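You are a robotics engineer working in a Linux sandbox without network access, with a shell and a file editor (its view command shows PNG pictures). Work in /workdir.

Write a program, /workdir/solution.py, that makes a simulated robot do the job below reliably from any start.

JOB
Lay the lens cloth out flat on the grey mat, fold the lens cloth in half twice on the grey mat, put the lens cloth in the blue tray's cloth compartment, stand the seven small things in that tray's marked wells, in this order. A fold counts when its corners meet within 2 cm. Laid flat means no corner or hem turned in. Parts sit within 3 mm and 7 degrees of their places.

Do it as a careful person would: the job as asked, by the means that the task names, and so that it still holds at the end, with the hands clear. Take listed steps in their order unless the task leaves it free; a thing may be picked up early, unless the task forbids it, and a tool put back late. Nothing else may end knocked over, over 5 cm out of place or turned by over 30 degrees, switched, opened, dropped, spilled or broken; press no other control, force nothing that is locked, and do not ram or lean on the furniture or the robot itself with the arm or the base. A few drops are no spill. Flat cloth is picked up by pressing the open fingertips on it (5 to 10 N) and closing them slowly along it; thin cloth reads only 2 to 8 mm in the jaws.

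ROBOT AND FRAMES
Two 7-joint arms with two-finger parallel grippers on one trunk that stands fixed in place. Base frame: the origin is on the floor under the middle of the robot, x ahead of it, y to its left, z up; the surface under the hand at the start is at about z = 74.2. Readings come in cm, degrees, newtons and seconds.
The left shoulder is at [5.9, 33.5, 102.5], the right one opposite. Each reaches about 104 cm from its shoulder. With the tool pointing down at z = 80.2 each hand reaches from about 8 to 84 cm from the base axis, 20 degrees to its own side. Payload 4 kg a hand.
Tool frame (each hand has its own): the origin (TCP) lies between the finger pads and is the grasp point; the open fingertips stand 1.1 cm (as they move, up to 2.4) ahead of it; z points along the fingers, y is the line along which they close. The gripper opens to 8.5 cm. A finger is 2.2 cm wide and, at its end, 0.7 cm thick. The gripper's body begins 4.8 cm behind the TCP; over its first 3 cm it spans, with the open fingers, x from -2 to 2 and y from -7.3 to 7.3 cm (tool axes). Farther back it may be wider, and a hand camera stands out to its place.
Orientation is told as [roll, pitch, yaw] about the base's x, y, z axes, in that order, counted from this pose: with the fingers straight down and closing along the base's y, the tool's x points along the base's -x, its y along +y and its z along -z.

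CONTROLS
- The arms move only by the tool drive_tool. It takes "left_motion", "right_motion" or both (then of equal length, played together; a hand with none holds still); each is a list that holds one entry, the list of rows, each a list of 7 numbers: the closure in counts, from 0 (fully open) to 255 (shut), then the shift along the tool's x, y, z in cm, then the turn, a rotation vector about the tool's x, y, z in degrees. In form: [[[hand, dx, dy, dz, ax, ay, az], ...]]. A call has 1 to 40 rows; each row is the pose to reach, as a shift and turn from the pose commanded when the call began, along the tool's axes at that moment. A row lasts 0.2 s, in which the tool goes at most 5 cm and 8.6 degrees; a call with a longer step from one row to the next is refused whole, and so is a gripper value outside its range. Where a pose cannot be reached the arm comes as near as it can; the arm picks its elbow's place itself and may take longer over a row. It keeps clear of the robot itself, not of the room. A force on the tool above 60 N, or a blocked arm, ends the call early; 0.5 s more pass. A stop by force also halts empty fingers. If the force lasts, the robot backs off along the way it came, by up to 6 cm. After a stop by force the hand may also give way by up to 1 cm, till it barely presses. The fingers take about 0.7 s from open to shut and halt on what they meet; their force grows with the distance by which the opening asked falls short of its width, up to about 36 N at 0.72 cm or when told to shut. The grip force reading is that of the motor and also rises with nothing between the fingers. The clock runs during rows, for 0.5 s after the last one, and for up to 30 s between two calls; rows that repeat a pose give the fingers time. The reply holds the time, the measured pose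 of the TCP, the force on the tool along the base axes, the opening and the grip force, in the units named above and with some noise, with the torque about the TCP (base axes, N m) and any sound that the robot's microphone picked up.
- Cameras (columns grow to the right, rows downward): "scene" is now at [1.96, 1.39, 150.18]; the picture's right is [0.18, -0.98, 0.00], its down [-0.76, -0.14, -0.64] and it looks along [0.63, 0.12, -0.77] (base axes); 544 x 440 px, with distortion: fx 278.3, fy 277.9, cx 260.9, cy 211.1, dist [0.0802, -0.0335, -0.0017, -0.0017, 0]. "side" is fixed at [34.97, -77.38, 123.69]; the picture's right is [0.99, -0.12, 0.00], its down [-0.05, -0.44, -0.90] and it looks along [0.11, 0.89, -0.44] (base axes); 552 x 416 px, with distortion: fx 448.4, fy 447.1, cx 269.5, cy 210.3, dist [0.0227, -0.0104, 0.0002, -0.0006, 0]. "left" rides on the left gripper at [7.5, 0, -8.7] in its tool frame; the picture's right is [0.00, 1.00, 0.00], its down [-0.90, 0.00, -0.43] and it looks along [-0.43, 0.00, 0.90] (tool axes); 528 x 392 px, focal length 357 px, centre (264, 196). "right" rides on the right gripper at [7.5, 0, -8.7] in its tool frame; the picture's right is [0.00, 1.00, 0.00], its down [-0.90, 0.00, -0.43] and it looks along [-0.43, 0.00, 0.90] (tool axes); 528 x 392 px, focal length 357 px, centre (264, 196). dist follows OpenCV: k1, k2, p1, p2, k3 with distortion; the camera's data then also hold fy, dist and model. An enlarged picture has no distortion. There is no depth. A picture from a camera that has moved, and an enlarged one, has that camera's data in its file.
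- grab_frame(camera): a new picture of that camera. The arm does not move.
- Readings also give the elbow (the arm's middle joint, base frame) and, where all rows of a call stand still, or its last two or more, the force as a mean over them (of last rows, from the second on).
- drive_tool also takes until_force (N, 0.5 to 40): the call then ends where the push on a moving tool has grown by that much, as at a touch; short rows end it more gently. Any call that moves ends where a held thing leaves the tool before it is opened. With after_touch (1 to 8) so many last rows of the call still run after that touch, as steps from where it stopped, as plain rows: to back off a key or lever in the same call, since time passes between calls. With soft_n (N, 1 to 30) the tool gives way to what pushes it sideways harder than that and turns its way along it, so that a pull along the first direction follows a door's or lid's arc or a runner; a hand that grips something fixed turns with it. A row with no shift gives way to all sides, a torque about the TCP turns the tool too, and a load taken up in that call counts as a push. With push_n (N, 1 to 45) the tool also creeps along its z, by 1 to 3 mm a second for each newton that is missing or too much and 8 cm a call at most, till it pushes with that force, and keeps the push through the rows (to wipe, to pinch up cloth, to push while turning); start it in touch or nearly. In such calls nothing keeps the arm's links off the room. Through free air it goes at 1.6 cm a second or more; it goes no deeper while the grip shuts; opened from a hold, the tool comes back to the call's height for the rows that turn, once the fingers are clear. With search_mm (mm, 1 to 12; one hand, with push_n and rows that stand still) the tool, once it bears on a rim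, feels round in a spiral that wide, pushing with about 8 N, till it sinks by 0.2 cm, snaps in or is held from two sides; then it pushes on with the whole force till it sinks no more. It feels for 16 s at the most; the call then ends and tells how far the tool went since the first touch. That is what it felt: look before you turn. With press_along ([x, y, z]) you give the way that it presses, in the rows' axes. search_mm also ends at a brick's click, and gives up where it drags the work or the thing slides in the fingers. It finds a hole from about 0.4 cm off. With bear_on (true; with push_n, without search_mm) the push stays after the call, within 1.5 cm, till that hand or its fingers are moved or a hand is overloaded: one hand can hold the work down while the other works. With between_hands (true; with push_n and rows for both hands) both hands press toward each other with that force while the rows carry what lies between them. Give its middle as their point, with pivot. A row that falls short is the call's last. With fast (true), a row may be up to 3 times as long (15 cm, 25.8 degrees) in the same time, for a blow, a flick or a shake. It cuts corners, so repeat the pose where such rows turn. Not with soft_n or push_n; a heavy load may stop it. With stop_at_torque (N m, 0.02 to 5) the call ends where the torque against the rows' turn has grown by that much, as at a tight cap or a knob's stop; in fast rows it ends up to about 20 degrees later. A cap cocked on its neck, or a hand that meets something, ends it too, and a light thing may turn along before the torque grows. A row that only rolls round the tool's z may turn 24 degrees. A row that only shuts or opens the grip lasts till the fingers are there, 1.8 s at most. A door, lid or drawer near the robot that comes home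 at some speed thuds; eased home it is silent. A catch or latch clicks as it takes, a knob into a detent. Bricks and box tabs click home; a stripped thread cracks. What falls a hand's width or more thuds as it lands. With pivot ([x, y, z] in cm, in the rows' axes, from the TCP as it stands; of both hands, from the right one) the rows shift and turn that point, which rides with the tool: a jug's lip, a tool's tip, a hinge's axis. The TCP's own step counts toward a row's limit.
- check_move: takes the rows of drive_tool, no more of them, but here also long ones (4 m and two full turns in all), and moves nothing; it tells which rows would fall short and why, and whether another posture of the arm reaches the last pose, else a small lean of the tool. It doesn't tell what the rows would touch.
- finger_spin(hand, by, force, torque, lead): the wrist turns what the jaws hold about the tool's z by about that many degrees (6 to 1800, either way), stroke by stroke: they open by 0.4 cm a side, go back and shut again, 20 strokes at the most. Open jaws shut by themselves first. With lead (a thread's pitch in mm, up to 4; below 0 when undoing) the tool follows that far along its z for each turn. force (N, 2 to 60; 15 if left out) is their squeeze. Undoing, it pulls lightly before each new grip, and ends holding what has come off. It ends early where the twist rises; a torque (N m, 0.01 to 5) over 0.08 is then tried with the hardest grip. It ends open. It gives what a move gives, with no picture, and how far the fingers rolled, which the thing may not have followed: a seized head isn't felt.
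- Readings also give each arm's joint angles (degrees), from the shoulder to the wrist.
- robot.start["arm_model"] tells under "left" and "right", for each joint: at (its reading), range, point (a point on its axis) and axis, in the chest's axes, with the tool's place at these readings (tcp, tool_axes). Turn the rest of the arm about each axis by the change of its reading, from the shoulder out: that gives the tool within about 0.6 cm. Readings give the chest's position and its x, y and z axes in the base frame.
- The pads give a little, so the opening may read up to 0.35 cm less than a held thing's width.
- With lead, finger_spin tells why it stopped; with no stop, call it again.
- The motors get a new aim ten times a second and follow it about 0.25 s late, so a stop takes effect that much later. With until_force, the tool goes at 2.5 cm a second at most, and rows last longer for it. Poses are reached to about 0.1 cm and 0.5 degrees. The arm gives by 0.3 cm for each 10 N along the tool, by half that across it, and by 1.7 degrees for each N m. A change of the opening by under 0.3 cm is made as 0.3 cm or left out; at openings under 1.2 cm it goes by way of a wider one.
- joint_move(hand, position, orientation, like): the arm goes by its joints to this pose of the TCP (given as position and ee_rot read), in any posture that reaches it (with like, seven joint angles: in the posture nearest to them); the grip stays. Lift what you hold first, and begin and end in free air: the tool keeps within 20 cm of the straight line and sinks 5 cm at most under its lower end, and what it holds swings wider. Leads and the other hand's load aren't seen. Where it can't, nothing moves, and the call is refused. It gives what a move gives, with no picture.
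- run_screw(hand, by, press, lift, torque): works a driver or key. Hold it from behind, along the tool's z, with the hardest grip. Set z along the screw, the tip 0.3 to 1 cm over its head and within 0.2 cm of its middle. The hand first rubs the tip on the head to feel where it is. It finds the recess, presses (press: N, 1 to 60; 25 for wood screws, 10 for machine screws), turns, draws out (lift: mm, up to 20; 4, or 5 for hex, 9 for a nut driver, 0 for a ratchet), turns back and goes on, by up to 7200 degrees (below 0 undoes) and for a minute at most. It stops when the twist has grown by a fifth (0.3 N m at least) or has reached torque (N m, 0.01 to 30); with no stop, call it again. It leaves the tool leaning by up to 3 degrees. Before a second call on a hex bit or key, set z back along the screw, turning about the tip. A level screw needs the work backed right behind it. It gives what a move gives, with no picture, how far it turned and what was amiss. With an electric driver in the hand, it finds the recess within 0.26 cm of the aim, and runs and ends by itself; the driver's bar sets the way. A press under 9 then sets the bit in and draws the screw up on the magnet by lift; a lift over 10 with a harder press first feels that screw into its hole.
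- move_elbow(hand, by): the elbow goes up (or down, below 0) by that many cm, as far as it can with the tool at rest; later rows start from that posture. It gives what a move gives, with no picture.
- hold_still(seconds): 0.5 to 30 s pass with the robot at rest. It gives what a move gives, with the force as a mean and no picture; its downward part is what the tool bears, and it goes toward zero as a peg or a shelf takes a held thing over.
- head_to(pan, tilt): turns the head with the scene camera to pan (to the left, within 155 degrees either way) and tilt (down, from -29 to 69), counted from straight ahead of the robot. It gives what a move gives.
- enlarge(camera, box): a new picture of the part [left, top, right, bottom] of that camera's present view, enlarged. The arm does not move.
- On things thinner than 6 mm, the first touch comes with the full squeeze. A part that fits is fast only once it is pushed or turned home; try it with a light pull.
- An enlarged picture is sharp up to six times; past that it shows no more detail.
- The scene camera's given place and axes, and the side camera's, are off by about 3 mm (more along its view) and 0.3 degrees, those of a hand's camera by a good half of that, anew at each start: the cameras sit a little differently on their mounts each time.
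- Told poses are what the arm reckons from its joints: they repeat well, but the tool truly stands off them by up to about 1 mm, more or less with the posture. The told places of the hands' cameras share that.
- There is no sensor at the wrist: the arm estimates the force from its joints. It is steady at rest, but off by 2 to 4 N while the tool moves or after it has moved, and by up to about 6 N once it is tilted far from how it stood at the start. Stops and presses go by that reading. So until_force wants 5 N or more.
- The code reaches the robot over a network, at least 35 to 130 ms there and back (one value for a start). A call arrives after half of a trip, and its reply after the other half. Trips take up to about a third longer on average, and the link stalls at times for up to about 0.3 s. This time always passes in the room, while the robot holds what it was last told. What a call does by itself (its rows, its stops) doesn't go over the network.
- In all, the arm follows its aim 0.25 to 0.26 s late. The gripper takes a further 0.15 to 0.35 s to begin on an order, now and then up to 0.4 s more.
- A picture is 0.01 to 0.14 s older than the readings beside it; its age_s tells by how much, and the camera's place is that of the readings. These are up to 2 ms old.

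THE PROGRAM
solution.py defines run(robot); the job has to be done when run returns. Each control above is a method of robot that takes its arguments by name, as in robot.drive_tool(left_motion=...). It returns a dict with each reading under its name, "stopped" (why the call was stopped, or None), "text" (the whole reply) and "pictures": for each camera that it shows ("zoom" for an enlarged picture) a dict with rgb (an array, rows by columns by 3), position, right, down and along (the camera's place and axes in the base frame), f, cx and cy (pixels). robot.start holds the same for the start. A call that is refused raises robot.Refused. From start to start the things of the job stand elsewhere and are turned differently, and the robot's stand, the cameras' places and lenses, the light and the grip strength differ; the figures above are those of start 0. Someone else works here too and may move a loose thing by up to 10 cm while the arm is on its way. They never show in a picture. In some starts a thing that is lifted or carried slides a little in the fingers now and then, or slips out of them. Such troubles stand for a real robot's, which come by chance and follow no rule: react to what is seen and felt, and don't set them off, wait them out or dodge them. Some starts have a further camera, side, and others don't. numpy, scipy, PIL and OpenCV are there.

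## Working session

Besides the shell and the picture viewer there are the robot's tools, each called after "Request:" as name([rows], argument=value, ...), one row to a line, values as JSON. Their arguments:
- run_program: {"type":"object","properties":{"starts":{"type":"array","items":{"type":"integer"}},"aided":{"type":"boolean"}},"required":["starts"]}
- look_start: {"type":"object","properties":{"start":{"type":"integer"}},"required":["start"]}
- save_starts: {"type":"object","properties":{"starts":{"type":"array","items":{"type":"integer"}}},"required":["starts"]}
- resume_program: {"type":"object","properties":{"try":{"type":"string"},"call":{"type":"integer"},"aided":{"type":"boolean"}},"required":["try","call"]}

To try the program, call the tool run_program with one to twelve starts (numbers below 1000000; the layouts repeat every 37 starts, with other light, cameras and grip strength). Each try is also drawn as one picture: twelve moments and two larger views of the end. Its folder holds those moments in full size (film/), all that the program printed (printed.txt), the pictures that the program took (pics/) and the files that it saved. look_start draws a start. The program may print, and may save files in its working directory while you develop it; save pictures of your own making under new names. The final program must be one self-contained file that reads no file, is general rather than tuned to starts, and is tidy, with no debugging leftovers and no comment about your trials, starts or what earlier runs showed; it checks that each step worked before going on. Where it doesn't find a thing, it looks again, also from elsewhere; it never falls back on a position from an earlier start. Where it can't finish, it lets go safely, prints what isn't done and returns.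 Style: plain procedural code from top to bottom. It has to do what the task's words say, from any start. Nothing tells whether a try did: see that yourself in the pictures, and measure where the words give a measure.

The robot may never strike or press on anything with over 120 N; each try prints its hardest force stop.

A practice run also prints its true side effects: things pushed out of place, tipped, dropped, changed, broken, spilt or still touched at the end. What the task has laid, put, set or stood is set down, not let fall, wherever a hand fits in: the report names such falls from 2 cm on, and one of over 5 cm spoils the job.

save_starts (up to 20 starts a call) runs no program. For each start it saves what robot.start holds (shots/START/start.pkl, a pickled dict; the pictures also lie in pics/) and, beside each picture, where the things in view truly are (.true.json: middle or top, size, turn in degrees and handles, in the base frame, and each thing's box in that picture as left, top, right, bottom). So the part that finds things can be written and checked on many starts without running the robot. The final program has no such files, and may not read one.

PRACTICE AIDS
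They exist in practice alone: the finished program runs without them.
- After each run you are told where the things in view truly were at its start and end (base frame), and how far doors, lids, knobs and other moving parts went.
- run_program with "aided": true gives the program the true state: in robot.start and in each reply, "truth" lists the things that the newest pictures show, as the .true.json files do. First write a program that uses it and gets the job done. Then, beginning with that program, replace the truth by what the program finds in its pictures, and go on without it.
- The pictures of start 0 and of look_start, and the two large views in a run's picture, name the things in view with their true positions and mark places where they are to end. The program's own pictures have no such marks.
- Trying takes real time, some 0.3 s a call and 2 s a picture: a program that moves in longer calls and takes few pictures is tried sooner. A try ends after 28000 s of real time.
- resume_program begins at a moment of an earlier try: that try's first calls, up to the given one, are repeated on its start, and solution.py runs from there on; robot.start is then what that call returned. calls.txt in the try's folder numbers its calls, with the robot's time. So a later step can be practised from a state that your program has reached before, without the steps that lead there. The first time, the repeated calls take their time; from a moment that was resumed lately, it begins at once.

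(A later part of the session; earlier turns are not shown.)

```bash
cd /workdir/dev; diff fold_071.py fold.py; diff cloth_071.py cloth.py; cat dfold.py dcloth.py; cat base.py
```

```text
5c5,7
< FOLD_OPENING = 6.6
---
> SINGLE_OPENING = 4.9
> DOUBLE_OPENING = 6.6
> SCOOP_OPENING = 6.8
10,11c12,13
<     near = cloth["outline"][abs((cloth["outline"] - spot) @ left_of(out)) < 1.2]
<     return spot + ((near - spot) @ out).max() * out
---
>     aside = abs((cloth["outline"] - spot) @ left_of(out))
>     return spot + ((cloth["outline"][aside < aside.min() + 1.1] - spot) @ out).max() * out
18,19c20,21
<     tips = [cloth["outline"][np.argmax(cloth["outline"] @ (out + sign * left_of(out)))] for sign in (1, -1)]
<     return outline_beyond(cloth, np.mean(tips, axis=0), out), out
---
>     flanks = [outline_beyond(cloth, side_middle(frame, vec(side)) - 4 * out, sign * left_of(out)) for sign in (1, -1)]
>     return outline_beyond(cloth, np.mean(flanks, axis=0), out), out
29a32,35
> PATH = ((19, 89.5, 0.2), (13, 85.5, 0.5), (7, 81.5, 0.8), (3, 80, 1), (0, 79.3, 1))
> STRETCH = 1.0
> 
> 
37,38c43
<     move({h: [stop(h, *point) for point in ((19, 89.5, 0.2), (13, 85.5, 0.5), (7, 81.5, 0.8), (3, 78.7, 1), (0, 77.4, 1))]
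<           for h in HANDS})
---
>     move({h: [stop(h, *point) for point in PATH] for h in HANDS})
40c45
<     move({h: [dict(p=pos(h) - 5 * axes(h)[:, 2], step=1.5), dict(p=pos(h) - 5 * axes(h)[:, 2] + 8 * UP)] for h in HANDS})
---
>     move({h: [dict(p=pos(h) + vec(3 * way, 1), step=1.5), dict(p=pos(h) + vec(4 * way, 12))] for h in HANDS})
49c54
<     if len(pinch(plans, FOLD_OPENING)) < 2:
---
>     if len(pinch(plans, SINGLE_OPENING)) < 2:
52c57,59
<     move({h: [dict(p=pos(h) + vec(2.5 * SIDE[h] * across, 0), step=0.4)] for h in HANDS}, until_force=5)
---
>     move({h: [dict(p=pos(h) + vec(STRETCH * SIDE[h] * across, 0), step=0.4)] for h in HANDS}, until_force=5)
>     if len(holding(HANDS)) < 2:
>         return let_go(HANDS)
92,95c99,108
<     bends, rim = cv2.approxPolyDP(contour_of(cloth), 3, True)[:, 0], ndimage.binary_dilation(unseen, iterations=4)
<     tips = [grid[b[1], b[0], :2] for a, b, c in zip(np.roll(bends, 1, 0), bends, np.roll(bends, -1, 0))
<             if wrap(heading(b - a) - heading(c - b)) > 50 and unit(unit(b - a) + unit(b - c))[1] < -0.6 and not rim[b[1], b[0]]]
<     return (top, tips) if tips else None
---
>     rim, tips = ndimage.binary_dilation(unseen, iterations=4), []
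>     for coarseness in (3, 9):
>         bends = cv2.approxPolyDP(contour_of(cloth), coarseness, True)[:, 0]
>         for a, b, c in zip(np.roll(bends, 1, 0), bends, np.roll(bends, -1, 0)):
>             if wrap(heading(b - a) - heading(c - b)) > 50 and unit(unit(b - a) + unit(b - c))[1] < -0.6 and not rim[b[1], b[0]]:
>                 tips += [grid[b[1], b[0], :2]] * all(norm(grid[b[1], b[0], :2] - tip) > 0.5 for tip in tips)
>     for k in signal.find_peaks(-np.where(cloth, depth, 9).min(0), prominence=0.15)[0]:
>         row = cloth[:, k].argmax()
>         tips += [grid[row, k, :2]] * (not rim[row, k] and all(norm(grid[row, k, :2] - tip) > 0.8 for tip in tips))
>     return top, tips or [grid[cloth][depth[cloth].argmin(), :2]]
118,119c131,132
<     """Strokes the upper half's corners onto the lower one's; gives the places of both pairs if they meet."""
<     todo, pairs, gaps, strokes = list(HANDS), {}, {}, 0
---
>     """Strokes the upper half's corners onto the lower one's; tells whether both pairs meet."""
>     todo, gaps, stroked = list(HANDS), {}, {h: [9.0] for h in HANDS}
125c138
<             return None
---
>             return False
127,131c140,145
<         pairs[hand], gaps[hand] = (top + lower) / 2, norm(lower - top)
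<         if gaps[hand] > 0.7 + 0.15 * strokes and strokes < 4:
<             stroke([hand], top + 3 * inward, lower - top, MAT_TOP + 0.02)
<             todo, strokes = [hand, OTHER[hand]], strokes + 1
<     return pairs if max(gaps.values()) < 1.6 else None
---
>         gaps[hand] = norm(lower - top)
>         if 0.5 + 0.25 * len(stroked[hand]) < gaps[hand] < stroked[hand][-1] - 0.2:
>             stroke(hand, top + 3 * inward, min(gaps[hand], 2.5) * unit(lower - top), MAT_TOP + 0.02)
>             stroked[hand].append(gaps[hand] if len(stroked[hand]) < 3 else 0)
>             todo = [hand, OTHER[hand]]
>     return max(gaps.values()) < 1.5
138c152
<         p = vec(spot + (1.05 * math.cos(a) - tip_ahead(FOLD_OPENING) * math.sin(a)) * inward, press_height(FOLD_OPENING, degrees))
---
>         p = vec(spot + (1.05 * math.cos(a) - tip_ahead(DOUBLE_OPENING) * math.sin(a)) * inward, press_height(DOUBLE_OPENING, degrees))
168c182,183
<     return line[[47, 192], :2], (depth[rows[[4, 19]] + 4] + 2.65) * (strength > 2.2)
---
>     tips = np.searchsorted(along, vec(-1, 1) * (DOUBLE_OPENING / 2 + 0.3))
>     return line[tips, :2], (depth[rows[tips // 10] + 4] + 2.65) * (strength > 2.2)
192c207
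<     play({h: [(pos(h), axes(h), g) for g in (FOLD_OPENING,) * 4 + (0,)] for h in plans}, push_n=8)
---
>     play({h: [(pos(h), axes(h), g) for g in (DOUBLE_OPENING,) * 4 + (0,)] for h in plans}, push_n=8)
205c220
< def fold_again(cloth, pairs):
---
> def fold_again(cloth):
207,208c222,223
<     middle, inward = (pairs["left"] + pairs["right"]) / 2, left_of(unit(pairs["right"] - pairs["left"]))
<     hem, crease = outline_beyond(cloth, middle, -inward), outline_beyond(cloth, middle, inward) - 0.6 * inward
---
>     (hem, _), (crease, inward) = edge_of(cloth, (-1, 0)), edge_of(cloth, (1, 0))
>     crease = crease - 0.6 * inward
212c227
<     hover({near: plans[near]}, FOLD_OPENING)
---
>     hover({near: plans[near]}, DOUBLE_OPENING)
217c232
<     hover({far: plans[far]}, FOLD_OPENING)
---
>     hover({far: plans[far]}, DOUBLE_OPENING)
227c242
<     lay_doubled({h: spots[h] + (5 - (middle - S["mat"]) @ way) * way for h in HANDS}, way, leans, 15)
---
>     lay_doubled({h: spots[h] + (6 - (middle - S["mat"]) @ way) * way for h in HANDS}, way, leans, 15)
240c255
<     for strokes in range(5):
---
>     for strokes in range(4):
249,250c264,265
<         report(top, tips, goal, spread)
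<         if spread < 1.25 or spread > 4.5 or strokes == 4:
---
>         report("goal", goal, spread)
>         if spread < 1.1 or not 0.7 < norm(goal - top) < 5 or strokes == 3:
252,256c267
<         stray = max([top, *tips], key=lambda tip: norm(tip - goal))
<         if norm(stray - top) < 0.5:
<             stroke([hand], top + 2.5 * inward, goal - top + 0.2 * unit(goal - top), floor + 0.16)
<         else:
<             stroke([hand], stray + 0.6 * inward, goal - stray + 0.4 * unit(goal - stray), floor - 0.03)
---
>         stroke(hand, top + 2.5 * inward, min(norm(goal - top) + 0.2, 3) * unit(goal - top), floor + 0.16)
262c273
<     opening = 6.8
---
>     opening = SCOOP_OPENING
60c60,66
<     return {k: np.linalg.norm(cloth["outline"] - c, axis=1).min() for k, c in frame_round(cloth).items()}
---
>     """How far the outline stays from each corner of its frame; a corner that is sharp is granted a little."""
>     frame, gaps = frame_round(cloth), {}
>     for (x, y), corner in frame.items():
>         apart = np.linalg.norm(cloth["outline"] - corner, axis=1)
>         near = cloth["outline"][apart < apart.min() + 6] @ np.c_[unit(corner - frame[-x, y]), unit(corner - frame[x, -y])]
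>         gaps[x, y] = max(apart.min() - 0.35 * (near.max(0).sum() - near.sum(1).max() < 1.35), 0)
>     return gaps
226,230c232,234
< def stroke(hands, xy, shift, z, speed=0.6):
<     """Draws the shut fingertips of the handier hand from xy by shift, at the height z."""
<     plans = {h: plan_press(h, xy, xy + toward(bearing(h, xy) - 90 * SIDE[h]), shift) for h in hands}
<     hand = min(hands, key=lambda h: plans[h]["cost"] + norm(xy - SHOULDER[h][:2]) / 2)
<     plan = plans[hand]
---
> def stroke(hand, xy, shift, z):
>     """Draws the shut fingertips from xy by shift, at the height z."""
>     plan = plan_press(hand, xy, xy + toward(bearing(hand, xy) - 90 * SIDE[hand]), shift)
234c238
<     slide(hand, p, shift, speed)
---
>     slide(hand, p, shift, 0.6)
238,245d241
< def brush_out(cloth, key, height):
<     """Brushes outward just over a corner, which turns back what lies folded on top there."""
<     corner = frame_round(cloth)[key]
<     gap = corner - cloth["outline"][np.argmin(np.linalg.norm(cloth["outline"] - corner, axis=1))]
<     way = unit(unit(gap) + unit(corner - cloth["middle"]))
<     stroke(HANDS, corner - 2 * gap - 2.5 * way, 2 * gap + 3 * way, MAT_TOP + height, 1.2)
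< 
< 
252c248
<     reach = min(max(CLOTH_SIDE / 2, out + least), MAT_HALF + (2 if side[0] else 1))
---
>     reach = min(max(CLOTH_SIDE / 2, out + least), MAT_HALF + (2 if side[0] else 0.5))
261c257
<     """The point nearest to corner that lies that far inside the outline."""
---
>     """The point nearest to corner that lies that far inside the outline, and not at the table's edge."""
263c259
<     return inner[np.argmin(np.linalg.norm(inner - corner, axis=1))]
---
>     return inner[np.argmin(np.linalg.norm(inner - corner, axis=1) + 99 * (from_bench(inner)[:, 0] < -20.5))]
344,357c340,344
<     """Brushes out the corners of a nearly open cloth, and draws it along, which rolls out what is tucked under it."""
<     tried, brushed, ahead = [], [], trailing @ toward(S["yaw"])
<     for _ in range(11):
<         if is_flat(cloth) and is_in_place(cloth):
<             break
<         before, pull, gaps = cloth["share"], best_drag(cloth, tried, ahead), corner_gaps(cloth)
<         ears = [k for k in gaps if 1.3 <= gaps[k] < 7 and brushed.count(k) < (1 if pull else 2)]
<         if ears and not ahead and min(frame_size(cloth)) > 29 or ears and not pull:
<             brushed.append(max(ears, key=gaps.get))
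<             brush_out(cloth, brushed[-1], 0.42 - 0.13 * brushed.count(brushed[-1]))
<         elif pull:
<             drag_side(cloth, vec(pull[0]), pull[1])
<             tried, ahead = tried + [pull[0]], ahead * (not pull[0][0])
<         else:
---
>     """Draws a nearly open cloth along the mat, which rolls out what is tucked under it; stops when that gains nothing."""
>     tried, idle, ahead = [], 0, trailing @ toward(S["yaw"])
>     for _ in range(9):
>         before, pull = cloth["share"], best_drag(cloth, tried, ahead)
>         if not pull or (is_in_place(cloth) if is_flat(cloth) else idle >= 2):
359c346,347
<         cloth = see_cloth()
---
>         drag_side(cloth, vec(pull[0]), pull[1])
>         cloth, ahead = see_cloth(), ahead * (not pull[0][0])
362,363c350
<         if cloth["share"] > before + 0.015:
<             tried = tried[-1:]
---
>         tried, idle = ([pull[0]], 0) if cloth["share"] > before + 0.015 else (tried + [pull[0]], idle + 1)
def tc(fresh=True):
    if fresh: photo("scene")
    return np.array(truth("lens cloth")[0]["own_corners"])
def tcs(tag,fresh=False):
    if not truth("lens cloth") or "order" not in S: return mark(tag)
    c=tc(fresh); l=from_bench(c); o=S["order"]; l0=l[o[0]]
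    mark(tag,l0.round(1),str(np.c_[l-l0,c[:,2]-74.3][o].round(1).tolist()).replace(" ",""),"P",round(norm(l[o[0]]-l[o[1]]),1),round(norm(l[o[2]]-l[o[3]]),1),"XY",round(max(norm(a-b) for a in l for b in l),1),"3D",round(max(norm(a-b) for a in c for b in c),1),"top",truth("lens cloth")[0]["top_z"])
def flat_order():
    """B right, T right, B left, T left"""
    l=from_bench(tc(False)); m=l.mean(0)
    S["order"]=[int(np.flatnonzero(((l[:,0]>m[0])==a)&((l[:,1]>m[1])==b))[0]) for b in (False,True) for a in (True,False)]
def keepim(tag,pic,extra=None,pts=()):
    S["ns"]=S.get("ns",0)+1; im=pic["rgb"][...,::-1].copy(); T=truth("lens cloth")
    if T and "order" in S:
        for k,q in enumerate(project(pic,np.array(T[0]["own_corners"])[S["order"]])): cv2.circle(im,tuple(q.round().astype(int).tolist()),3,((0,255,0),(0,255,255),(255,255,0),(255,0,0))[k],1)
    for k,q in enumerate(pts): cv2.drawMarker(im,tuple(project(pic,q).round().astype(int).tolist()),(0,0,255) if k else (255,255,255),cv2.MARKER_CROSS,14,1)
    cv2.putText(im,"%d %s"%(S["ns"],tag),(3,18),0,0.6,(0,255,255),2); cv2.imwrite("s%02d.png"%S["ns"],im)
    dump("P%02d"%S["ns"],dict(tag=tag,pic={k:v for k,v in pic.items() if k!="tone"},white=np.median((pic["rgb"]/np.maximum(pic["tone"],1e-6))[::9,::9].reshape(-1,3),0),mat=S["mat"],yaw=S["yaw"],true=np.array(T[0]["own_corners"])[S["order"]] if T and "order" in S else None,extra=extra))
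def before(name,hook):
    f=globals()[name]
    def g(*a,**k): hook(*a,**k); return f(*a,**k)
    globals()[name]=g
_zoom=zoom
def zoom(camera,pic,points):
    S["z"]=_zoom(camera,pic,points); return S["z"]
def _corner(r,h,c,i):
    tcs("  corner %s"%h[0]+(" top %s tips %s"%(from_bench(r[0]).round(1),[(t-r[0]).round(1).tolist() for t in r[1]]) if r else " NONE"))
    keepim("corner "+h,S["z"],(c,i,0.5),[vec(q,c[2]) for q in [r[0]]+r[1]] if r else ())
wrapf("see_corner",_corner)
wrapf("look_down",lambda r,h,e,w:w@toward(S["yaw"])<0 and keepim("whole",r,(e,w)))
def report(tag,*a):
    if tag=="goal": print("      goal",from_bench(a[0]).round(1),"SPREAD",a[1])
    else: tcs("  %s w %s y %.1f"%(tag,[width(h) for h in HANDS],from_bench(pos("right"))[1]),True)
wrapf("scoop",lambda r,h,*a:print("   scoop",h,"w",width(h)))
before("stroke",lambda hs,xy,s,z,*a:print("   stroke",from_bench(xy).round(1),s.round(1),"z",z))
wrapf("see_hems",lambda r,*a:print("   hems",r[1]))
wrapf("press_and_shut",lambda r,p:print("   shut",{h:(width(h),q["pitch"],from_bench(q["p"]).round(1).tolist()) for h,q in p.items()}))
#before("brush_out",lambda c,k,g:print("   brush",from_bench(k).round(1),g.round(1)))
wrapf("settle_posture",lambda r,h,*a:print("   settle",h))
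def _flat(c): flat_order(); tcs("FLAT"); keepim("flat",c["pic"])
before("fold_once",_flat)
before("square_up",lambda c:tcs("FOLD1 %s"%frame_size(c).round(1)) or keepim("fold1",c["pic"]))
before("fold_again",lambda c:tcs("SQUARED %s depth %s"%(frame_size(c).round(1),vec([(outermost(c,toward(S["yaw"]+s*45))-corners().mean(0))@toward(S["yaw"]) for s in (1,-1)]).round(1))) or keepim("squared",c["pic"]))
before("align_corners",lambda c,f,t:tcs("%s %s"%("TRAY" if f>MAT_TOP else "FOLD2",frame_size(c).round(1))) or keepim("tray" if f>MAT_TOP else "fold2",c["pic"]))
wrapf("align_corners",lambda r,c,f,t:tcs("ALIGNED %s %s"%("tray" if f>MAT_TOP else "mat",r)))
wrapf("fold_and_stow",lambda r,c,t:tcs("RESULT %s"%r))
def _seen(c):
    if c is None: mark("no cloth"); return
    t=truth("lens cloth"); S["k"]=S.get("k",0)+1; S["last"]=c
    mark("see",S["k"],"share",c["share"],"size",frame_size(c),"gaps",vec(list(corner_gaps(c).values())),*((t[0]["lies_open"],np.round(from_bench(corners()),1).tolist()) if t else ()))
    S["vc"]=on_bench(0,3 if from_bench(c["middle"])[1]>-20 else -25); g=level_grid(S["vc"],33,MAT_TOP,0.2); S["im"]=sample(c["pic"],c["pic"]["rgb"],g)
    if t:
        for q in corners(): cv2.circle(S["im"],px(q),3,(0,255,0),1)
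    cv2.putText(S["im"],"%d #%d %.2f"%(S["k"],S["robot"].n,c["share"]),(3,14),0,0.5,(255,255,0),1); save()
    dump("c%02d"%S["k"],({k:v for k,v in c["pic"].items() if k!="tone"},S["white"]["scene"],S["mat"],S["yaw"],t)); late()
def px(q): return tuple(int(v) for v in ((S["vc"]+33-q)/0.2)[::-1])
def save(): cv2.imwrite("v%02d.png"%S["k"],S["im"][...,::-1])
wrapf("see_cloth",_seen)
def _pinched(r,plans,*a,**k):
    for h,p in plans.items():
        d=toward(p["yaw"]+90)*2.7; cv2.line(S["im"],px(p["xy"]-d),px(p["xy"]+d),(0,255,255) if h=="left" else (255,255,0),2 if h in r else 1)
        print("   pinch",h,from_bench(p["xy"]),round(p["yaw"]),p["lean"],"cost",round(p.get("cost",0)),"w",width(h),"err",norm(pos(h)[:2]-p["xy"]))
    save()
wrapf("pinch",_pinched)
wrapf("lay_with_two",lambda r,p,*a:print("   two:",*a))
wrapf("drag",lambda r,c,s:print("   drag",from_bench(np.array(c)).round(1).tolist(),np.round(s,1).tolist()))
_lay=lay
def lay(hands,*a):
    print("   lay",[width(h) for h in hands],norm(pos("left")-pos("right"))); _lay(hands,*a)

def spread():
    c=np.array(truth("lens cloth")[0]["own_corners"]); return vec([norm(c[i]-c[j]) for i,j in ((0,1),(1,2),(2,3),(3,0),(0,2),(1,3))])
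def hung0():
    p=zoom("scene",S["scene"],[vec(pos(h)[:2]+d,z) for h in HANDS for z in (73,93) for d in (vec(0,8),vec(0,-8))])
    cv2.imwrite("h%02d.png"%S["k"],p["rgb"][...,::-1]); print("   hung",[width(h) for h in HANDS],truth("lens cloth")[0]["own_corners"])
import itertools
import math
import re

import cv2
import numpy as np
from scipy import ndimage, optimize, signal
from scipy.spatial.transform import Rotation as Rot

HANDS = ("left", "right")
CAMERAS = ("left", "right", "scene")
OTHER = {"left": "right", "right": "left"}
SIDE = {"left": 1, "right": -1}
SHOULDER = {"left": np.array([6.0, 33.0, 102.5]), "right": np.array([6.0, -33.0, 102.5])}
UPPER_ARM, FOREARM, WRIST_TO_TCP = 42.08, 31.43, 30.95
ARM_SPAN = (25.0, 71.0)
WRIST_SWING = 160.0
FULL_OPENING = 8.53
TABLE_TOP = 74.0
MAT_TOP = 74.2
MAT_HALF = 19.0
WHITE_OVER_MAT = np.array([2.22, 2.14, 1.99])
CLOTH_SIDE = 30.0
CELL = 0.2
PINCH_OPENING = 5.5
UP = np.array([0.0, 0.0, 1.0])
S = {}


# ---------------------------------------------------------------- geometry

def vec(*parts):
    return np.concatenate([np.ravel(p) for p in parts]).astype(float)


def norm(v):
    return float(np.linalg.norm(v))


def unit(v):
    return np.asarray(v, float) / (norm(v) + 1e-12)


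def heading(v):
    return math.degrees(math.atan2(v[1], v[0]))


def toward(degrees):
    return vec(math.cos(math.radians(degrees)), math.sin(math.radians(degrees)))


def left_of(v):
    return vec(-v[1], v[0])


def wrap(degrees, period=360.0):
    return (degrees + period / 2) % period - period / 2


def tool_axes(yaw, lean=(0.0, 0.0)):
    """Tool axes for a yaw and a lean (a level vector in degrees: where the fingers point)."""
    tilt = Rot.from_rotvec([lean[1], -lean[0], 0.0], degrees=True)
    return (tilt * Rot.from_euler("z", yaw, degrees=True)).as_matrix() @ np.diag([-1.0, 1.0, -1.0])


def angle_between(a, b):
    return math.degrees(math.acos(np.clip((np.trace(a.T @ b) - 1) / 2, -1, 1)))


# ---------------------------------------------------------------- arms

def note(reply):
    S["now"] = reply
    return reply


def pos(hand):
    return vec(S["now"][hand + "_position"])


def axes(hand):
    return Rot.from_euler("xyz", S["now"][hand + "_ee_rot"], degrees=True).as_matrix() @ tool_axes(0)


def width(hand):
    return S["now"][hand + "_grip_width"]


def bearing(hand, p):
    return heading(p[:2] - SHOULDER[hand][:2])


def attitude(hand):
    """Present yaw (unwound as the wrist joint stands) and lean."""
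    R = axes(hand)
    lean = unit(R[:2, 2]) * math.degrees(math.acos(np.clip(-R[2, 2], -1, 1)))
    yaw = heading(-(tool_axes(0) @ tool_axes(0, lean).T @ R)[:, 0])
    wrist = S["now"][hand + "_joint angles"][6]
    expected = bearing(hand, pos(hand)) - 180 + (wrist if hand == "right" else -wrist)
    return expected + wrap(yaw - expected), lean


def wrist_yaw(hand, p, yaw):
    """The same yaw, unwound into the wrist's range at p."""
    middle = bearing(hand, p) - 180
    return middle + wrap(yaw - middle)


def swing(hand, p, yaw):
    """How far the wrist is turned from the middle of its range."""
    return yaw - bearing(hand, p) + 180


def wrist_place(p, lean):
    a = math.radians(norm(lean))
    return p - WRIST_TO_TCP * vec(math.sin(a) * unit(lean), -math.cos(a))


def arm_points(hand, p, lean):
    """Points along the forearm and the hand, with the elbow up."""
    wrist = wrist_place(p, lean_to_reach(hand, p, lean))
    out, span = unit(wrist - SHOULDER[hand]), norm(wrist - SHOULDER[hand])
    along = (UPPER_ARM ** 2 - FOREARM ** 2 + span ** 2) / (2 * span)
    elbow = SHOULDER[hand] + along * out + math.sqrt(max(UPPER_ARM ** 2 - along ** 2, 0)) * unit(UP - out[2] * out)
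    return np.r_[np.linspace(elbow, wrist, 8), np.linspace(wrist, 0.75 * p + 0.25 * wrist, 8)]


def arms_apart(plans):
    """The least distance between the two arms' middle lines at their planned places on the bench."""
    a, b = (arm_points(h, vec(plans[h]["xy"], 76.5), plans[h]["lean"]) for h in HANDS)
    return np.linalg.norm(a[:, None] - b, axis=-1).min()


def overreach(hand, p, lean):
    """By how much the wrist would be too far from the shoulder (above 0) or too near it (below 0)."""
    span = norm(wrist_place(p, lean) - SHOULDER[hand])
    return span - np.clip(span, *ARM_SPAN)


def lean_to_reach(hand, p, lean=(0.0, 0.0)):
    """The lean, with as much more of it to or from the shoulder as the arm needs to get to p."""
    lean = vec(lean)
    sign = np.sign(overreach(hand, p, lean))
    if not sign:
        return lean
    out, least, most = sign * toward(bearing(hand, p)), 0.0, max(80 - norm(lean), 1.0)
    for _ in range(11):
        more = (least + most) / 2
        least, most = (more, most) if sign * overreach(hand, p, lean + more * out) > 0 else (least, more)
    return lean + most * out


def counts(opening):
    return float(np.clip(255 * (1 - opening / FULL_OPENING), 0, 255))


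def play(paths, **options):
    """Plays rows given per hand as (position, axes, opening) in the base frame."""
    first, total = 0, len(next(iter(paths.values())))
    while first < total:
        gap = max(max(norm(path[first][0] - pos(h)) / 4.7, angle_between(path[first][1], axes(h)) / 8.2)
                  for h, path in paths.items())
        lead = min(int(gap), 20)
        motions = {}
        for hand, path in paths.items():
            p0, R0 = pos(hand), axes(hand)
            rows = [vec(counts(g), R0.T @ (p - p0), Rot.from_matrix(R0.T @ R).as_rotvec(degrees=True))
                    for p, R, g in path[first:first + 40 - lead]]
            rows = [vec(rows[0][0], rows[0][1:] * (k + 1) / (lead + 1)) for k in range(lead)] + rows
            motions[hand + "_motion"] = [[row.tolist() for row in rows]]
            S["opening"][hand] = FULL_OPENING * (1 - rows[-1][0] / 255)
        stopped = note(S["robot"].drive_tool(**motions, **options))["stopped"] or ""
        if stopped and "left the tool" not in stopped:
            return stopped
        row = re.search(r"row (\d+)", stopped)
        first += max(int(row.group(1)) - lead, 1) if row else 40 - lead
    return None


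def move(routes, step=4.5, turn=7.8, rest=0, **options):
    """Moves hands together through waypoints: dicts with any of p, yaw, lean, opening, step."""
    at = {h: dict(zip(("yaw", "lean"), attitude(h)), p=pos(h), opening=S["opening"][h]) for h in routes}
    paths = {h: [] for h in routes}

    def between(h, a, b, t):
        p = a["p"] + t * (b["p"] - a["p"])
        lean = lean_to_reach(h, p, a["lean"] + t * (b["lean"] - a["lean"]))
        return p, tool_axes(a["yaw"] + t * (b["yaw"] - a["yaw"]), lean), b["opening"]

    for ways in zip(*routes.values()):
        to = {h: {**at[h], "step": step, **way} for h, way in zip(routes, ways)}
        ts = np.linspace(0, 1, 41)
        effort = np.zeros(40)
        for h in routes:
            to[h]["p"], to[h]["lean"] = vec(to[h]["p"]), vec(to[h]["lean"])
            poses = [between(h, at[h], to[h], t) for t in ts]
            effort = np.maximum(effort, [max(norm(b[0] - a[0]) / to[h]["step"], angle_between(a[1], b[1]) / turn, 1e-6)
                                         for a, b in zip(poses, poses[1:])])
        done = vec(0, np.cumsum(effort))
        for t in np.interp(np.linspace(0, done[-1], math.ceil(done[-1]) + 1)[1:], done, ts):
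            for h in routes:
                paths[h].append(between(h, at[h], to[h], t))
        at = to
    return play({h: path + [path[-1]] * rest for h, path in paths.items()}, **options)


def go(hand, *ways, **options):
    return move({hand: ways}, **options)


def begin(robot):
    S.update(robot=robot, now=robot.start, opening={h: FULL_OPENING for h in HANDS},
             eye=vec(robot.start["pictures"]["scene"]["position"][:2]), gaze=vec(0, 0), mount=np.zeros(6),
             white={camera: 200.0 for camera in CAMERAS}, loose=[], stowed=[])


def settle_posture(hand, p, yaw):
    """Goes by the joints to an upright, elbow-up posture."""
    side = 1 if hand == "right" else -1
    b = bearing(hand, p)
    like = [side * b, 20, 0, 85, 0, 75, side * wrap(yaw - b + 180)]
    try:
        note(S["robot"].joint_move(hand=hand, position=p.tolist(), orientation=[0, 0, wrap(yaw)], like=like))
    except S["robot"].Refused:
        note(S["robot"].move_elbow(hand=hand, by=20))


def tip_ahead(opening):
    """How far the fingertips stand ahead of the TCP."""
    return 2.4 - 5.7 * (0.9945 - math.sqrt(1 - (opening / 11.4 - 0.1045) ** 2))


def gripper_gap(p, R, opening, balls):
    """The least gap between the gripper at a pose and balls given as rows of x, y, z, radius."""
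    if not len(balls):
        return 99.0
    half = opening / 2
    boxes = np.array([[-1.1, 1.1, half + 0.8, -2.0, 2.4], [-1.9, 1.9, min(half + 3.2, 7.3), -4.8, -1.5],
                      [-2.0, 2.0, 7.3, -7.8, -4.8], [-4.5, 4.5, 4.5, -35.0, -7.8], [0.0, 9.2, 2.5, -11.0, -7.0]])
    x, y, z = ((balls[:, :3] - p) @ R).T[:, :, None]
    outside = np.maximum([np.maximum(boxes[:, 0] - x, x - boxes[:, 1]), abs(y) - boxes[:, 2],
                          np.maximum(boxes[:, 3] - z, z - boxes[:, 4])], 0)
    return float((np.linalg.norm(outside, axis=0) - balls[:, 3:]).min())
```

```bash
cd /workdir/dev; cat bench.py things.py; cat cam.py
```

```text
# ---------------------------------------------------------------- the bench

def on_bench(x, y):
    """Base place of a point given from the mat's middle: x away from the robot, y to its left."""
    return S["mat"] + x * toward(S["yaw"]) + y * toward(S["yaw"] + 90)


def from_bench(p):
    d = np.asarray(p)[..., :2] - S["mat"]
    return np.stack([d @ toward(S["yaw"]), d @ toward(S["yaw"] + 90)], -1)


def rough_mat(pic):
    """Middle and turn of the dark square within a light border, or None."""
    grid = level_grid((50, -15), 80, MAT_TOP, 0.5)
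    rgb = sample(pic, pic["rgb"], grid).astype(np.float32)
    white = np.percentile(rgb.min(-1), 95)
    light = (rgb.min(-1) > 0.65 * white).astype(np.float32)
    grey = ((rgb.max(-1) < 0.6 * white) & (rgb.min(-1) > 0.6 * rgb.max(-1))).astype(np.float32)
    offsets = level_grid((0, 0), 31, 0, 0.5)[..., :2]
    best = (0.0, None, None)
    for yaw in range(-45, 45, 3):
        out = np.maximum(abs(offsets @ toward(yaw)), abs(offsets @ toward(yaw + 90))) - MAT_HALF
        inside, border = (out < -0.5).astype(np.float32), ((out > 0.5) & (out < 2.5)).astype(np.float32)
        score = cv2.filter2D(grey, -1, inside / inside.sum()) * cv2.filter2D(light, -1, border / border.sum())
        if score.max() > best[0]:
            best = (score.max(), grid[np.unravel_index(score.argmax(), score.shape)][:2], yaw)
    return best[1:] if best[0] > 0.4 else None


def mat_edges(pic, middle, yaw, span):
    """Points on the mat's edges in a picture, with each one's side (0 to 3)."""
    light = pic["rgb"].astype(np.float32).min(-1)
    across = np.linspace(-span, span, 61)
    points, sides = [], []
    for side in range(4):
        out = toward(yaw + 90 * side)
        for along in np.arange(-18, 18.1, 0.5):
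            line = middle + along * left_of(out) + (MAT_HALF + across[:, None]) * out
            profile = sample(pic, light, np.c_[line, np.full(61, MAT_TOP)][None], np.nan)[0]
            dark, bright = profile[:6].mean(), profile[-6:].mean()
            if bright > 1.8 * dark and np.ptp(profile) < 1.25 * (bright - dark):
                share = np.clip((profile - dark) / (bright - dark), 0, 1).mean()
                points.append(middle + along * left_of(out) + (MAT_HALF + span * (1 - 2 * share)) * out)
                sides.append(side)
    return np.reshape(points, (-1, 2)), np.array(sides)


def edge_misses(points, sides, middle, yaw):
    turn = np.radians(yaw + 90 * sides)
    return ((points - middle) * np.c_[np.cos(turn), np.sin(turn)]).sum(1) - MAT_HALF


def fit_mat(pic, middle, yaw):
    for span in (2.0, 1.0):
        points, sides = mat_edges(pic, middle, yaw, span)
        if len(points) < 80:
            return None
        fit = optimize.least_squares(lambda v: edge_misses(points, sides, v[:2], v[2]), vec(middle, yaw),
                                     loss="soft_l1", f_scale=0.1).x
        middle, yaw = fit[:2], fit[2]
    return middle, yaw


def within_reach(hand, xy, nearest, farthest):
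    d = xy - SHOULDER[hand][:2]
    return SHOULDER[hand][:2] + unit(d) * np.clip(norm(d), nearest, farthest)


def parking(hand):
    aside = np.clip(40 - SIDE[hand] * S["mat"][1], 48, 60) if len(S["hands"]) > 1 else 48
    return vec(within_reach(hand, on_bench(0, aside * SIDE[hand]), 36, 56), 108)


def park(*hands):
    """Takes hands up and out of the scene camera's view of the work."""
    routes = {}
    for h in hands or S["hands"]:
        p = parking(h)
        routes[h] = [dict(p=vec(pos(h)[:2], max(pos(h)[2], 96))),
                     dict(p=p, yaw=bearing(h, p) - 180 + 60 * SIDE[h], lean=(0, 0))]
    if move(routes):
        for h in 2 * list(routes):
            go(h, dict(p=vec(within_reach(h, pos(h)[:2], 30, norm(pos(h) - SHOULDER[h]) - 12), pos(h)[2] + 4)))
            go(h, routes[h][1])
    for h, (_, place) in routes.items():
        aside = (S["now"][h + "_elbow"] - SHOULDER[h])[:2] @ toward(bearing(h, pos(h)) + 90)
        if abs(aside) > 7 or norm(pos(h) - place["p"]) > 3:
            settle_posture(h, place["p"], place["yaw"])


def turn_head(xy):
    """Turns the head toward a place on the bench and notes its view."""
    d = vec(xy) - S["eye"]
    if norm(d - S["gaze"]) > 0.5:
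        note(S["robot"].head_to(pan=heading(d), tilt=min(math.degrees(math.atan2(76, norm(d))), 68)))
    S.update(gaze=d, scene=photo("scene"))


def hand_view(hand, target, height, yaw):
    """A picture of the target from the hand's camera, that high above it."""
    p = vec(target[:2] + (7.5 - 0.27 * height) * toward(yaw), target[2] + height - 8.7)
    go(hand, dict(p=p, yaw=wrist_yaw(hand, p, yaw), lean=(0, 0), opening=FULL_OPENING), rest=2)
    return photo(hand)


def find_bench():
    """Finds the mat, clears the view and corrects the scene camera on the mat's edges."""
    for aim in (None, (50, 0), (40, -40), (40, 40)):
        if aim:
            turn_head(aim)
        found = rough_mat(photo("scene"))
        if found:
            break
    else:
        return False
    S["mat"], turn = found
    S["yaw"] = heading(S["mat"]) + wrap(turn - heading(S["mat"]), 90)
    S["hands"] = [h for h in HANDS if norm(S["mat"] - SHOULDER[h][:2]) < 88]
    for h in S["hands"]:
        settle_posture(h, parking(h), bearing(h, parking(h)) - 180 + 60 * SIDE[h])
    turn_head(on_bench(0, 8))
    found = rough_mat(S["scene"])
    found = found and fit_mat(S["scene"], *found)
    if not found:
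        return False
    S["mat"], S["yaw"] = found[0], S["yaw"] + wrap(found[1] - S["yaw"], 90)
    views = [("scene", zoom("scene", S["scene"], level_grid(S["mat"], 23, MAT_TOP, 23)))]
    for h in S["hands"]:
        corner = min((on_bench(x, 15 * SIDE[h]) for x in (-15, 15)),
                     key=lambda c: abs(norm(c - SHOULDER[h][:2]) - 46))
        go(h, dict(p=vec(corner, 102)))
        views += [(h, hand_view(h, vec(corner, MAT_TOP), 34, bearing(h, corner) + turn)) for turn in (90, -90)]
        park(h)
    calibrate(views)
    return True


def calibrate(views):
    """Notes each camera's white, and fits the mat's pose and the scene camera's mount to the mat's edges."""
    for camera, pic in views:
        tones = sample(pic, pic["rgb"].astype(np.float32), level_grid(S["mat"], 17, MAT_TOP, 0.5), (np.nan,) * 3)
        S["white"][camera] = np.nanmedian(tones, axis=(0, 1)) * WHITE_OVER_MAT
    for span in (2.0, 0.8):
        seen = []
        for camera, pic in views:
            fixed = remounted(pic, S["mount"] * (camera == "scene"))
            points, sides = mat_edges(fixed, S["mat"], S["yaw"], span)
            if len(points):
                seen.append((camera == "scene", pic, project(fixed, np.c_[points, [MAT_TOP] * len(points)]), sides))

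        def misses(v):
            return vec(*[edge_misses(on_level(remounted(pic, v[3:] * free), uv, MAT_TOP), sides, v[:2], v[2])
                         for free, pic, uv, sides in seen], v[3:])

        fit = optimize.least_squares(misses, vec(S["mat"], S["yaw"], S["mount"]), loss="soft_l1", f_scale=0.3).x
        S.update(mat=fit[:2], yaw=fit[2], mount=fit[3:])


# ---------------------------------------------------------------- the small things: handling them

def plan_grip(hand, p, yaws, pitches, span, thing=None):
    """The yaw and the pitch (a lean along the pads) for the TCP at p that are in reach and keep clearest."""
    balls, plans, opening = obstacles(thing), [], span + (1.6 if thing else 1.0)
    for yaw, pitch in itertools.product((wrist_yaw(hand, p, y) for y in yaws), pitches):
        lean, turn = pitch * toward(yaw), abs(swing(hand, p, yaw))
        cost = abs(pitch) + 30 * abs(overreach(hand, p, lean)) + max(turn - 60, 0) / 10 + 5 * max(turn - WRIST_SWING, 0)
        cost += 60 * max(1.2 - gripper_gap(p, tool_axes(yaw, lean), opening, balls), 0)
        plans.append(dict(p=p, yaw=yaw, pitch=pitch, lean=lean, span=span, opening=opening, cost=cost))
    return min(plans, key=lambda plan: plan["cost"])


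def span_of(thing, way):
    """The thing's width along a level way."""
    if thing["kind"] != BOX and thing["stands"]:
        return THINGS[thing["kind"]]["across"]
    return np.ptp(all_corners(thing["kind"]) @ (thing["R"].T @ vec(way, 0)))


def plan_take(hand, thing):
    """How to take a thing from above; the hand at the tray takes a box by its faces."""
    R, pitches = thing["R"], (0, 5, -5, 10, -10, 16, -16)
    if not thing["stands"]:
        p = vec(thing["xy"] - R[:2, 2], ground(thing["xy"]) + 2.75)
        turns = [heading(R[:, 2])]
    else:
        p = thing["foot"] + THINGS[thing["kind"]]["grip"] * UP
        turns = heading(R[:, 0]) + vec((0, 90)[:1 + (hand == "left")] if thing["kind"] == BOX else range(0, 180, 15))
    plans = [plan_grip(hand, p, (yaw, yaw + 180), pitches, span_of(thing, toward(yaw + 90)), thing) for yaw in turns]
    return min(plans, key=lambda plan: plan["cost"] + plan["opening"])


def rise(hand, z):
    go(hand, dict(p=vec(pos(hand)[:2], max(pos(hand)[2], z)), step=2.5))


def look_closely(hand, rough):
    """Looks at a thing from three sides with the hand's camera; gives its exact pose, or None if it is not there."""
    kind, views, middle = rough["kind"], [], plan_take(hand, rough)["yaw"]
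    rise(hand, 89)
    for turn in (90, -90, 0):
        yaw = easy_yaw(hand, rough["xy"], middle + turn)
        p = vec(rough["xy"] - (4.3 if rough["stands"] else 0) * toward(yaw), 89)
        go(hand, dict(p=p, yaw=easy_yaw(hand, p, yaw), lean=(0, 0), opening=FULL_OPENING), rest=2)
        views.append(shaded(photo(hand)))
    standing, lying = (refined(best_place(kind, views, rough["xy"], stances(kind, up), 4.2, 0.35), views) for up in (True, False))
    thing = lying if lying["fit"] > 1.1 * standing["fit"] else standing
    if thing["stands"]:
        sides = [best_place(kind, [pic], thing["xy"], [thing["R"]], 0.4, 0.05)["xy"] for pic in views[:2]]
        thing = {**thing, **resting(kind, np.mean(sides, axis=0), thing["R"])}
    still_there = match(thing, views[-1], np.zeros((1, 3)), 0.25)[0] > 0.4 * thing["score"]
    return thing if thing["score"] > 0.17 and still_there else None


def take(hand, thing, plan):
    """Lowers the open fingers round a thing and shuts them; tells whether they hold it."""
    go(hand, dict(p=vec(plan["p"][:2], pos(hand)[2]), yaw=plan["yaw"], lean=plan["lean"], opening=plan["opening"]), rest=1)
    blocked = go(hand, dict(p=plan["p"], lean=plan["lean"], step=0.5), until_force=8)
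    if not blocked or pos(hand)[2] < plan["p"][2] + 0.5:
        go(hand, dict(opening=0), rest=3)
        if 0.6 * plan["span"] < width(hand) < plan["span"] + 0.4:
            S["loose"] = [t for t in S["loose"] if norm(t["xy"] - thing["xy"]) > 2]
            return True
    release(hand, plan)
    return False


def release(hand, plan):
    """Opens the fingers a little and draws them up and away."""
    go(hand, dict(opening=max(plan["opening"], width(hand) + 1.0)), rest=3)
    go(hand, dict(p=pos(hand) + 4 * UP, step=1), dict(p=vec(pos(hand)[:2], max(pos(hand)[2] + 4, 89))))


def carry(hand, goal, height):
    """Takes the held thing to above the goal, low over all that is in its way; tells whether it is still held."""
    balls, (yaw, lean), shares = obstacles(), attitude(hand), np.linspace(0, 1, 15)
    path = pos(hand)[:2] + shares[:, None] * (goal["p"] - pos(hand))[:2]
    near = np.linalg.norm(path[:, None] - balls[:, :2], axis=-1) < balls[:, 3] + 4.5
    tops = np.maximum((near * (balls[:, 2] + balls[:, 3])).max(1), np.where(is_open_bench(path, 4), MAT_TOP, BLOCK_TOP))
    rises = ndimage.maximum_filter1d(tops, 3) + height + 2.2
    rise(hand, rises[0])
    go(hand, *[dict(p=vec(xy, z), yaw=yaw + t * (goal["yaw"] - yaw), lean=lean + t * (goal["lean"] - lean))
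               for xy, z, t in zip(path, rises, shares)], step=3.5, rest=1)
    return bool(holding([hand]))


def lower(hand, p, lean, free):
    """Goes down to p, feeling for a touch from free cm above it on; tells how far above p it came to rest."""
    go(hand, dict(p=vec(p[:2], min(p[2] + free, pos(hand)[2])), lean=lean, step=2), rest=1)
    go(hand, dict(p=p - 0.5 * UP, lean=lean, step=0.3), until_force=6)
    return pos(hand)[2] - p[2]


def free_spot():
    """A clear place on the mat that both hands reach with ease."""
    def cost(xy):
        crowd = max(14 - np.linalg.norm(obstacles()[:, :2] - xy, axis=1).min(), 0)
        return sum(abs(norm(xy - SHOULDER[h][:2]) - 50) for h in S["hands"]) + 10 * crowd

    return min((on_bench(x, y) for x in range(-9, 13, 3) for y in range(-9, 13, 3)), key=cost)


def set_down(hand, thing, plan, yaws):
    """Sets the held thing down on the mat as it was taken, at one of the yaws; gives its new pose, or None."""
    spot, height = free_spot(), plan["p"][2] - ground(thing["xy"])
    goal = plan_grip(hand, vec(spot, MAT_TOP + height), yaws, [plan["pitch"]], plan["span"])
    if not carry(hand, goal, height):
        return None
    lower(hand, goal["p"], goal["lean"], 2.0)
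    held = holding([hand])
    release(hand, goal)
    spin = turned(goal["yaw"] - plan["yaw"])
    moved = dict(resting(thing["kind"], spot + spin[:2, :2] @ (thing["xy"] - plan["p"][:2]), spin @ thing["R"]), score=1)
    S["loose"].append(moved)
    return moved if held else None


def look_at_wells():
    """Fits the tray's pose to two opposite views from the right hand, whose errors cancel; tells whether it fits."""
    for again in (False, True):
        if again and not find_tray():
            break
        rise("right", 91)
        views = []
        for side in (1, -1):
            p = vec(in_tray(*BLOCK_MIDDLE), 92)
            yaw = wrist_yaw("right", p, S["tray"][2] + 90 * side)
            go("right", dict(p=p, yaw=yaw, lean=(0, 0), opening=FULL_OPENING), rest=2)
            views.append(shaded(photo("right")))
        if fit_tray(views, 1.0):
            return True
    return False


def put_in_well(hand, thing, plan, well):
    """Carries the held thing to its well and lowers it to the floor of it; tells whether it is in."""
    kind, height = thing["kind"], THINGS[thing["kind"]]["grip"]
    yaws = S["tray"][2] + vec((90, -90) if kind == BOX else range(0, 360, 15))
    goal = plan_grip(hand, vec(in_tray(*well), WELL_FLOOR + height), yaws, [plan["pitch"]], plan["span"])
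    if not carry(hand, goal, height):
        return False
    short = lower(hand, goal["p"], goal["lean"], BLOCK_TOP - WELL_FLOOR + 2)
    if holding([hand]) and 1.7 < short < 4.5:
        play({hand: [(pos(hand), axes(hand), 0)] * 10}, push_n=8, search_mm=4)
        short = lower(hand, vec(pos(hand)[:2], goal["p"][2]), goal["lean"], 4)
    if not holding([hand]) or short > 1.7:
        return False
    release(hand, goal)
    S["stowed"].append(dict(kind=kind, xy=goal["p"][:2], foot=goal["p"] - height * UP, R=turned(S["tray"][2] + 90)))
    return True


def hand_for(thing):
    """The hand at the tray if it reaches the thing well, else the other one."""
    near = norm(thing["xy"] - SHOULDER["right"][:2]) < 68 and from_bench(thing["xy"])[1] < MAT_HALF
    return "right" if near or "left" not in S["hands"] else "left"


def stow(kinds, well):
    """Stands a loose thing of the first kind in the well; kinds are all that are still loose."""
    thing, misses = None, 0
    for _ in range(9):
        if thing is None:
            seen = survey(kinds, misses > 1)
            if not seen:
                continue
            thing = seen[misses // 2 % len(seen)]
        hand = hand_for(thing)
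        if OTHER[hand] in S["hands"]:
            park(OTHER[hand])
        if hand == "right" and thing["stands"] and not look_at_wells():
            return False
        thing = look_closely(hand, thing)
        plan = thing and plan_take(hand, thing)
        if not thing or not take(hand, thing, plan):
            thing, misses = None, misses + 1
        elif not thing["stands"]:
            thing = stand_up(hand, thing, plan)
        elif hand == "right" and put_in_well(hand, thing, plan, well):
            return True
        else:
            thing = set_down(hand, thing, plan, range(0, 360, 30)) if holding([hand]) else None
    return False


def stow_things():
    """Stands all the small things in their wells; gives the names of those that are not in."""
    jobs = [(kind, well) for kind, thing in THINGS.items() for well in thing["wells"]]
    missing = []
    for k, (kind, well) in enumerate(jobs):
        if not stow([kind for kind, _ in jobs[k:]] + missing, well):
            missing.append(kind)
    return missing


def stand_up(hand, thing, plan):
    """Lays a held, lying thing across the mat, takes it again with a leaning hand and swings it upright."""
    thing = set_down(hand, thing, plan, [bearing(hand, free_spot()) + quarter for quarter in (90, -90)])
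    if thing is None:
        return None
    way, height = thing["R"][:2, 2], THINGS[thing["kind"]]["grip"] - 2.2
    p = corner_pose(thing["foot"][:2] + (height - 0.5) * way, -45 * way, 0) + 0.1 * UP
    plan = plan_grip(hand, p, [heading(way)], [-45], span_of(thing, left_of(way)), thing)
    if not take(hand, thing, plan):
        return None
    ahead, over = (p - thing["foot"])[:2] @ way, p[2] - thing["foot"][2]
    go(hand, dict(p=p + 8 * UP, step=2))
    p = vec(thing["xy"] - over * way, MAT_TOP + ahead)
    go(hand, dict(p=p + 3 * UP, lean=45 * way), turn=5)
    lower(hand, p, 45 * way, 1.5)
    go(hand, dict(opening=plan["opening"] + 0.5), rest=3)
    go(hand, dict(p=pos(hand) - 6 * axes(hand)[:, 2], step=1), dict(p=pos(hand) - 6 * axes(hand)[:, 2] + 8 * UP))
    tip = Rot.from_rotvec(-90 * vec(left_of(way), 0), degrees=True).as_matrix()
    return dict(resting(thing["kind"], thing["xy"], tip @ thing["R"]), score=1)


# ---------------------------------------------------------------- cameras

def lens(pic):
    K = np.array([[pic["f"], 0, pic["cx"]], [0, pic.get("fy", pic["f"]), pic["cy"]], [0, 0, 1.0]])
    return K, np.asarray(pic.get("dist", np.zeros(5)), float)


def frame_of(pic):
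    return np.array([pic["right"], pic["down"], pic["along"]], float)


def project(pic, points):
    """Pixel places (column, row) of points in the base frame."""
    q = (np.asarray(points, float) - pic["position"]) @ frame_of(pic).T
    depth = np.maximum(q[..., 2], 1e-3)
    x, y = q[..., 0] / depth, q[..., 1] / depth
    K, (k1, k2, p1, p2, k3) = lens(pic)
    r2 = np.minimum(x * x + y * y, 2.0)
    radial = 1 + r2 * (k1 + r2 * (k2 + r2 * k3))
    x, y = x * radial + 2 * p1 * x * y + p2 * (r2 + 2 * x * x), y * radial + p1 * (r2 + 2 * y * y) + 2 * p2 * x * y
    return np.stack([K[0, 0] * x + K[0, 2] - 0.5, K[1, 1] * y + K[1, 2] - 0.5], -1)


def rays(pic, pixels):
    pixels = np.asarray(pixels, float)
    flat = cv2.undistortPoints(pixels.reshape(-1, 1, 2) + 0.5, *lens(pic)).reshape(-1, 2)
    d = np.c_[flat, np.ones(len(flat))] @ frame_of(pic)
    return (d / np.linalg.norm(d, axis=1, keepdims=True)).reshape(pixels.shape[:-1] + (3,))


def on_level(pic, pixels, z):
    """Where the pixels' rays meet the height z."""
    d = rays(pic, pixels)
    return (pic["position"] + d * (z - pic["position"][2]) / np.minimum(d[..., 2:], -1e-3))[..., :2]


def level_grid(centre, half, z, cell):
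    """Points of a level square, laid out as seen from above with x up and y to the left."""
    steps = np.arange(half, -half - cell / 2, -cell)
    x, y = np.meshgrid(centre[0] + steps, centre[1] + steps, indexing="ij")
    return np.stack([x, y, np.full_like(x, z)], -1)


def sample(pic, image, points, outside=0):
    uv = project(pic, points).astype(np.float32)
    return cv2.remap(image, uv[..., 0], uv[..., 1], cv2.INTER_LINEAR, borderValue=outside)


def remounted(pic, mount):
    """The picture with its camera shifted (cm) and turned (degrees) along the camera's own axes."""
    frame = frame_of(pic)
    right, down, along = Rot.from_rotvec(mount[3:], degrees=True).as_matrix().T @ frame
    return {**pic, "position": pic["position"] + mount[:3] @ frame, "right": right, "down": down, "along": along}


def corrected(pic, camera):
    """The picture with its camera's true place and with "tone": its colours as shares of the table's white."""
    tone = (pic["rgb"] / S["white"][camera]).astype(np.float32)
    return {**remounted(pic, S["mount"] * (camera == "scene")), "tone": tone}


def photo(camera):
    return corrected(S["robot"].grab_frame(camera=camera)["pictures"][camera], camera)


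def zoom(camera, pic, points):
    """An enlarged picture that holds the given points; pic is the camera's present whole view."""
    size = vec(pic["rgb"].shape[1::-1])
    uv = project(pic, np.reshape(points, (-1, 3)))
    half = min(max(np.ptp(uv, axis=0) / size), 1.0) * size / 2
    middle = np.clip((uv.min(0) + uv.max(0)) / 2, half, size - half)
    reply = S["robot"].enlarge(camera=camera, box=vec(middle - half, middle + half).tolist())
    return corrected(reply["pictures"]["zoom"], camera)


def pinkness(pic):
    r, g, b = np.moveaxis(cv2.GaussianBlur(pic["tone"], (0, 0), 0.8), -1, 0)
    return np.minimum((r - g) / 0.34, (b - g) / 0.11) / (r + 0.05)


def largest(mask):
    """The largest connected part of a mask, without its specks."""
    labels, count = ndimage.label(ndimage.binary_opening(mask, np.ones((2, 2))))
    return labels == 1 + np.argmax(np.bincount(labels.ravel(), minlength=2)[1:])
```

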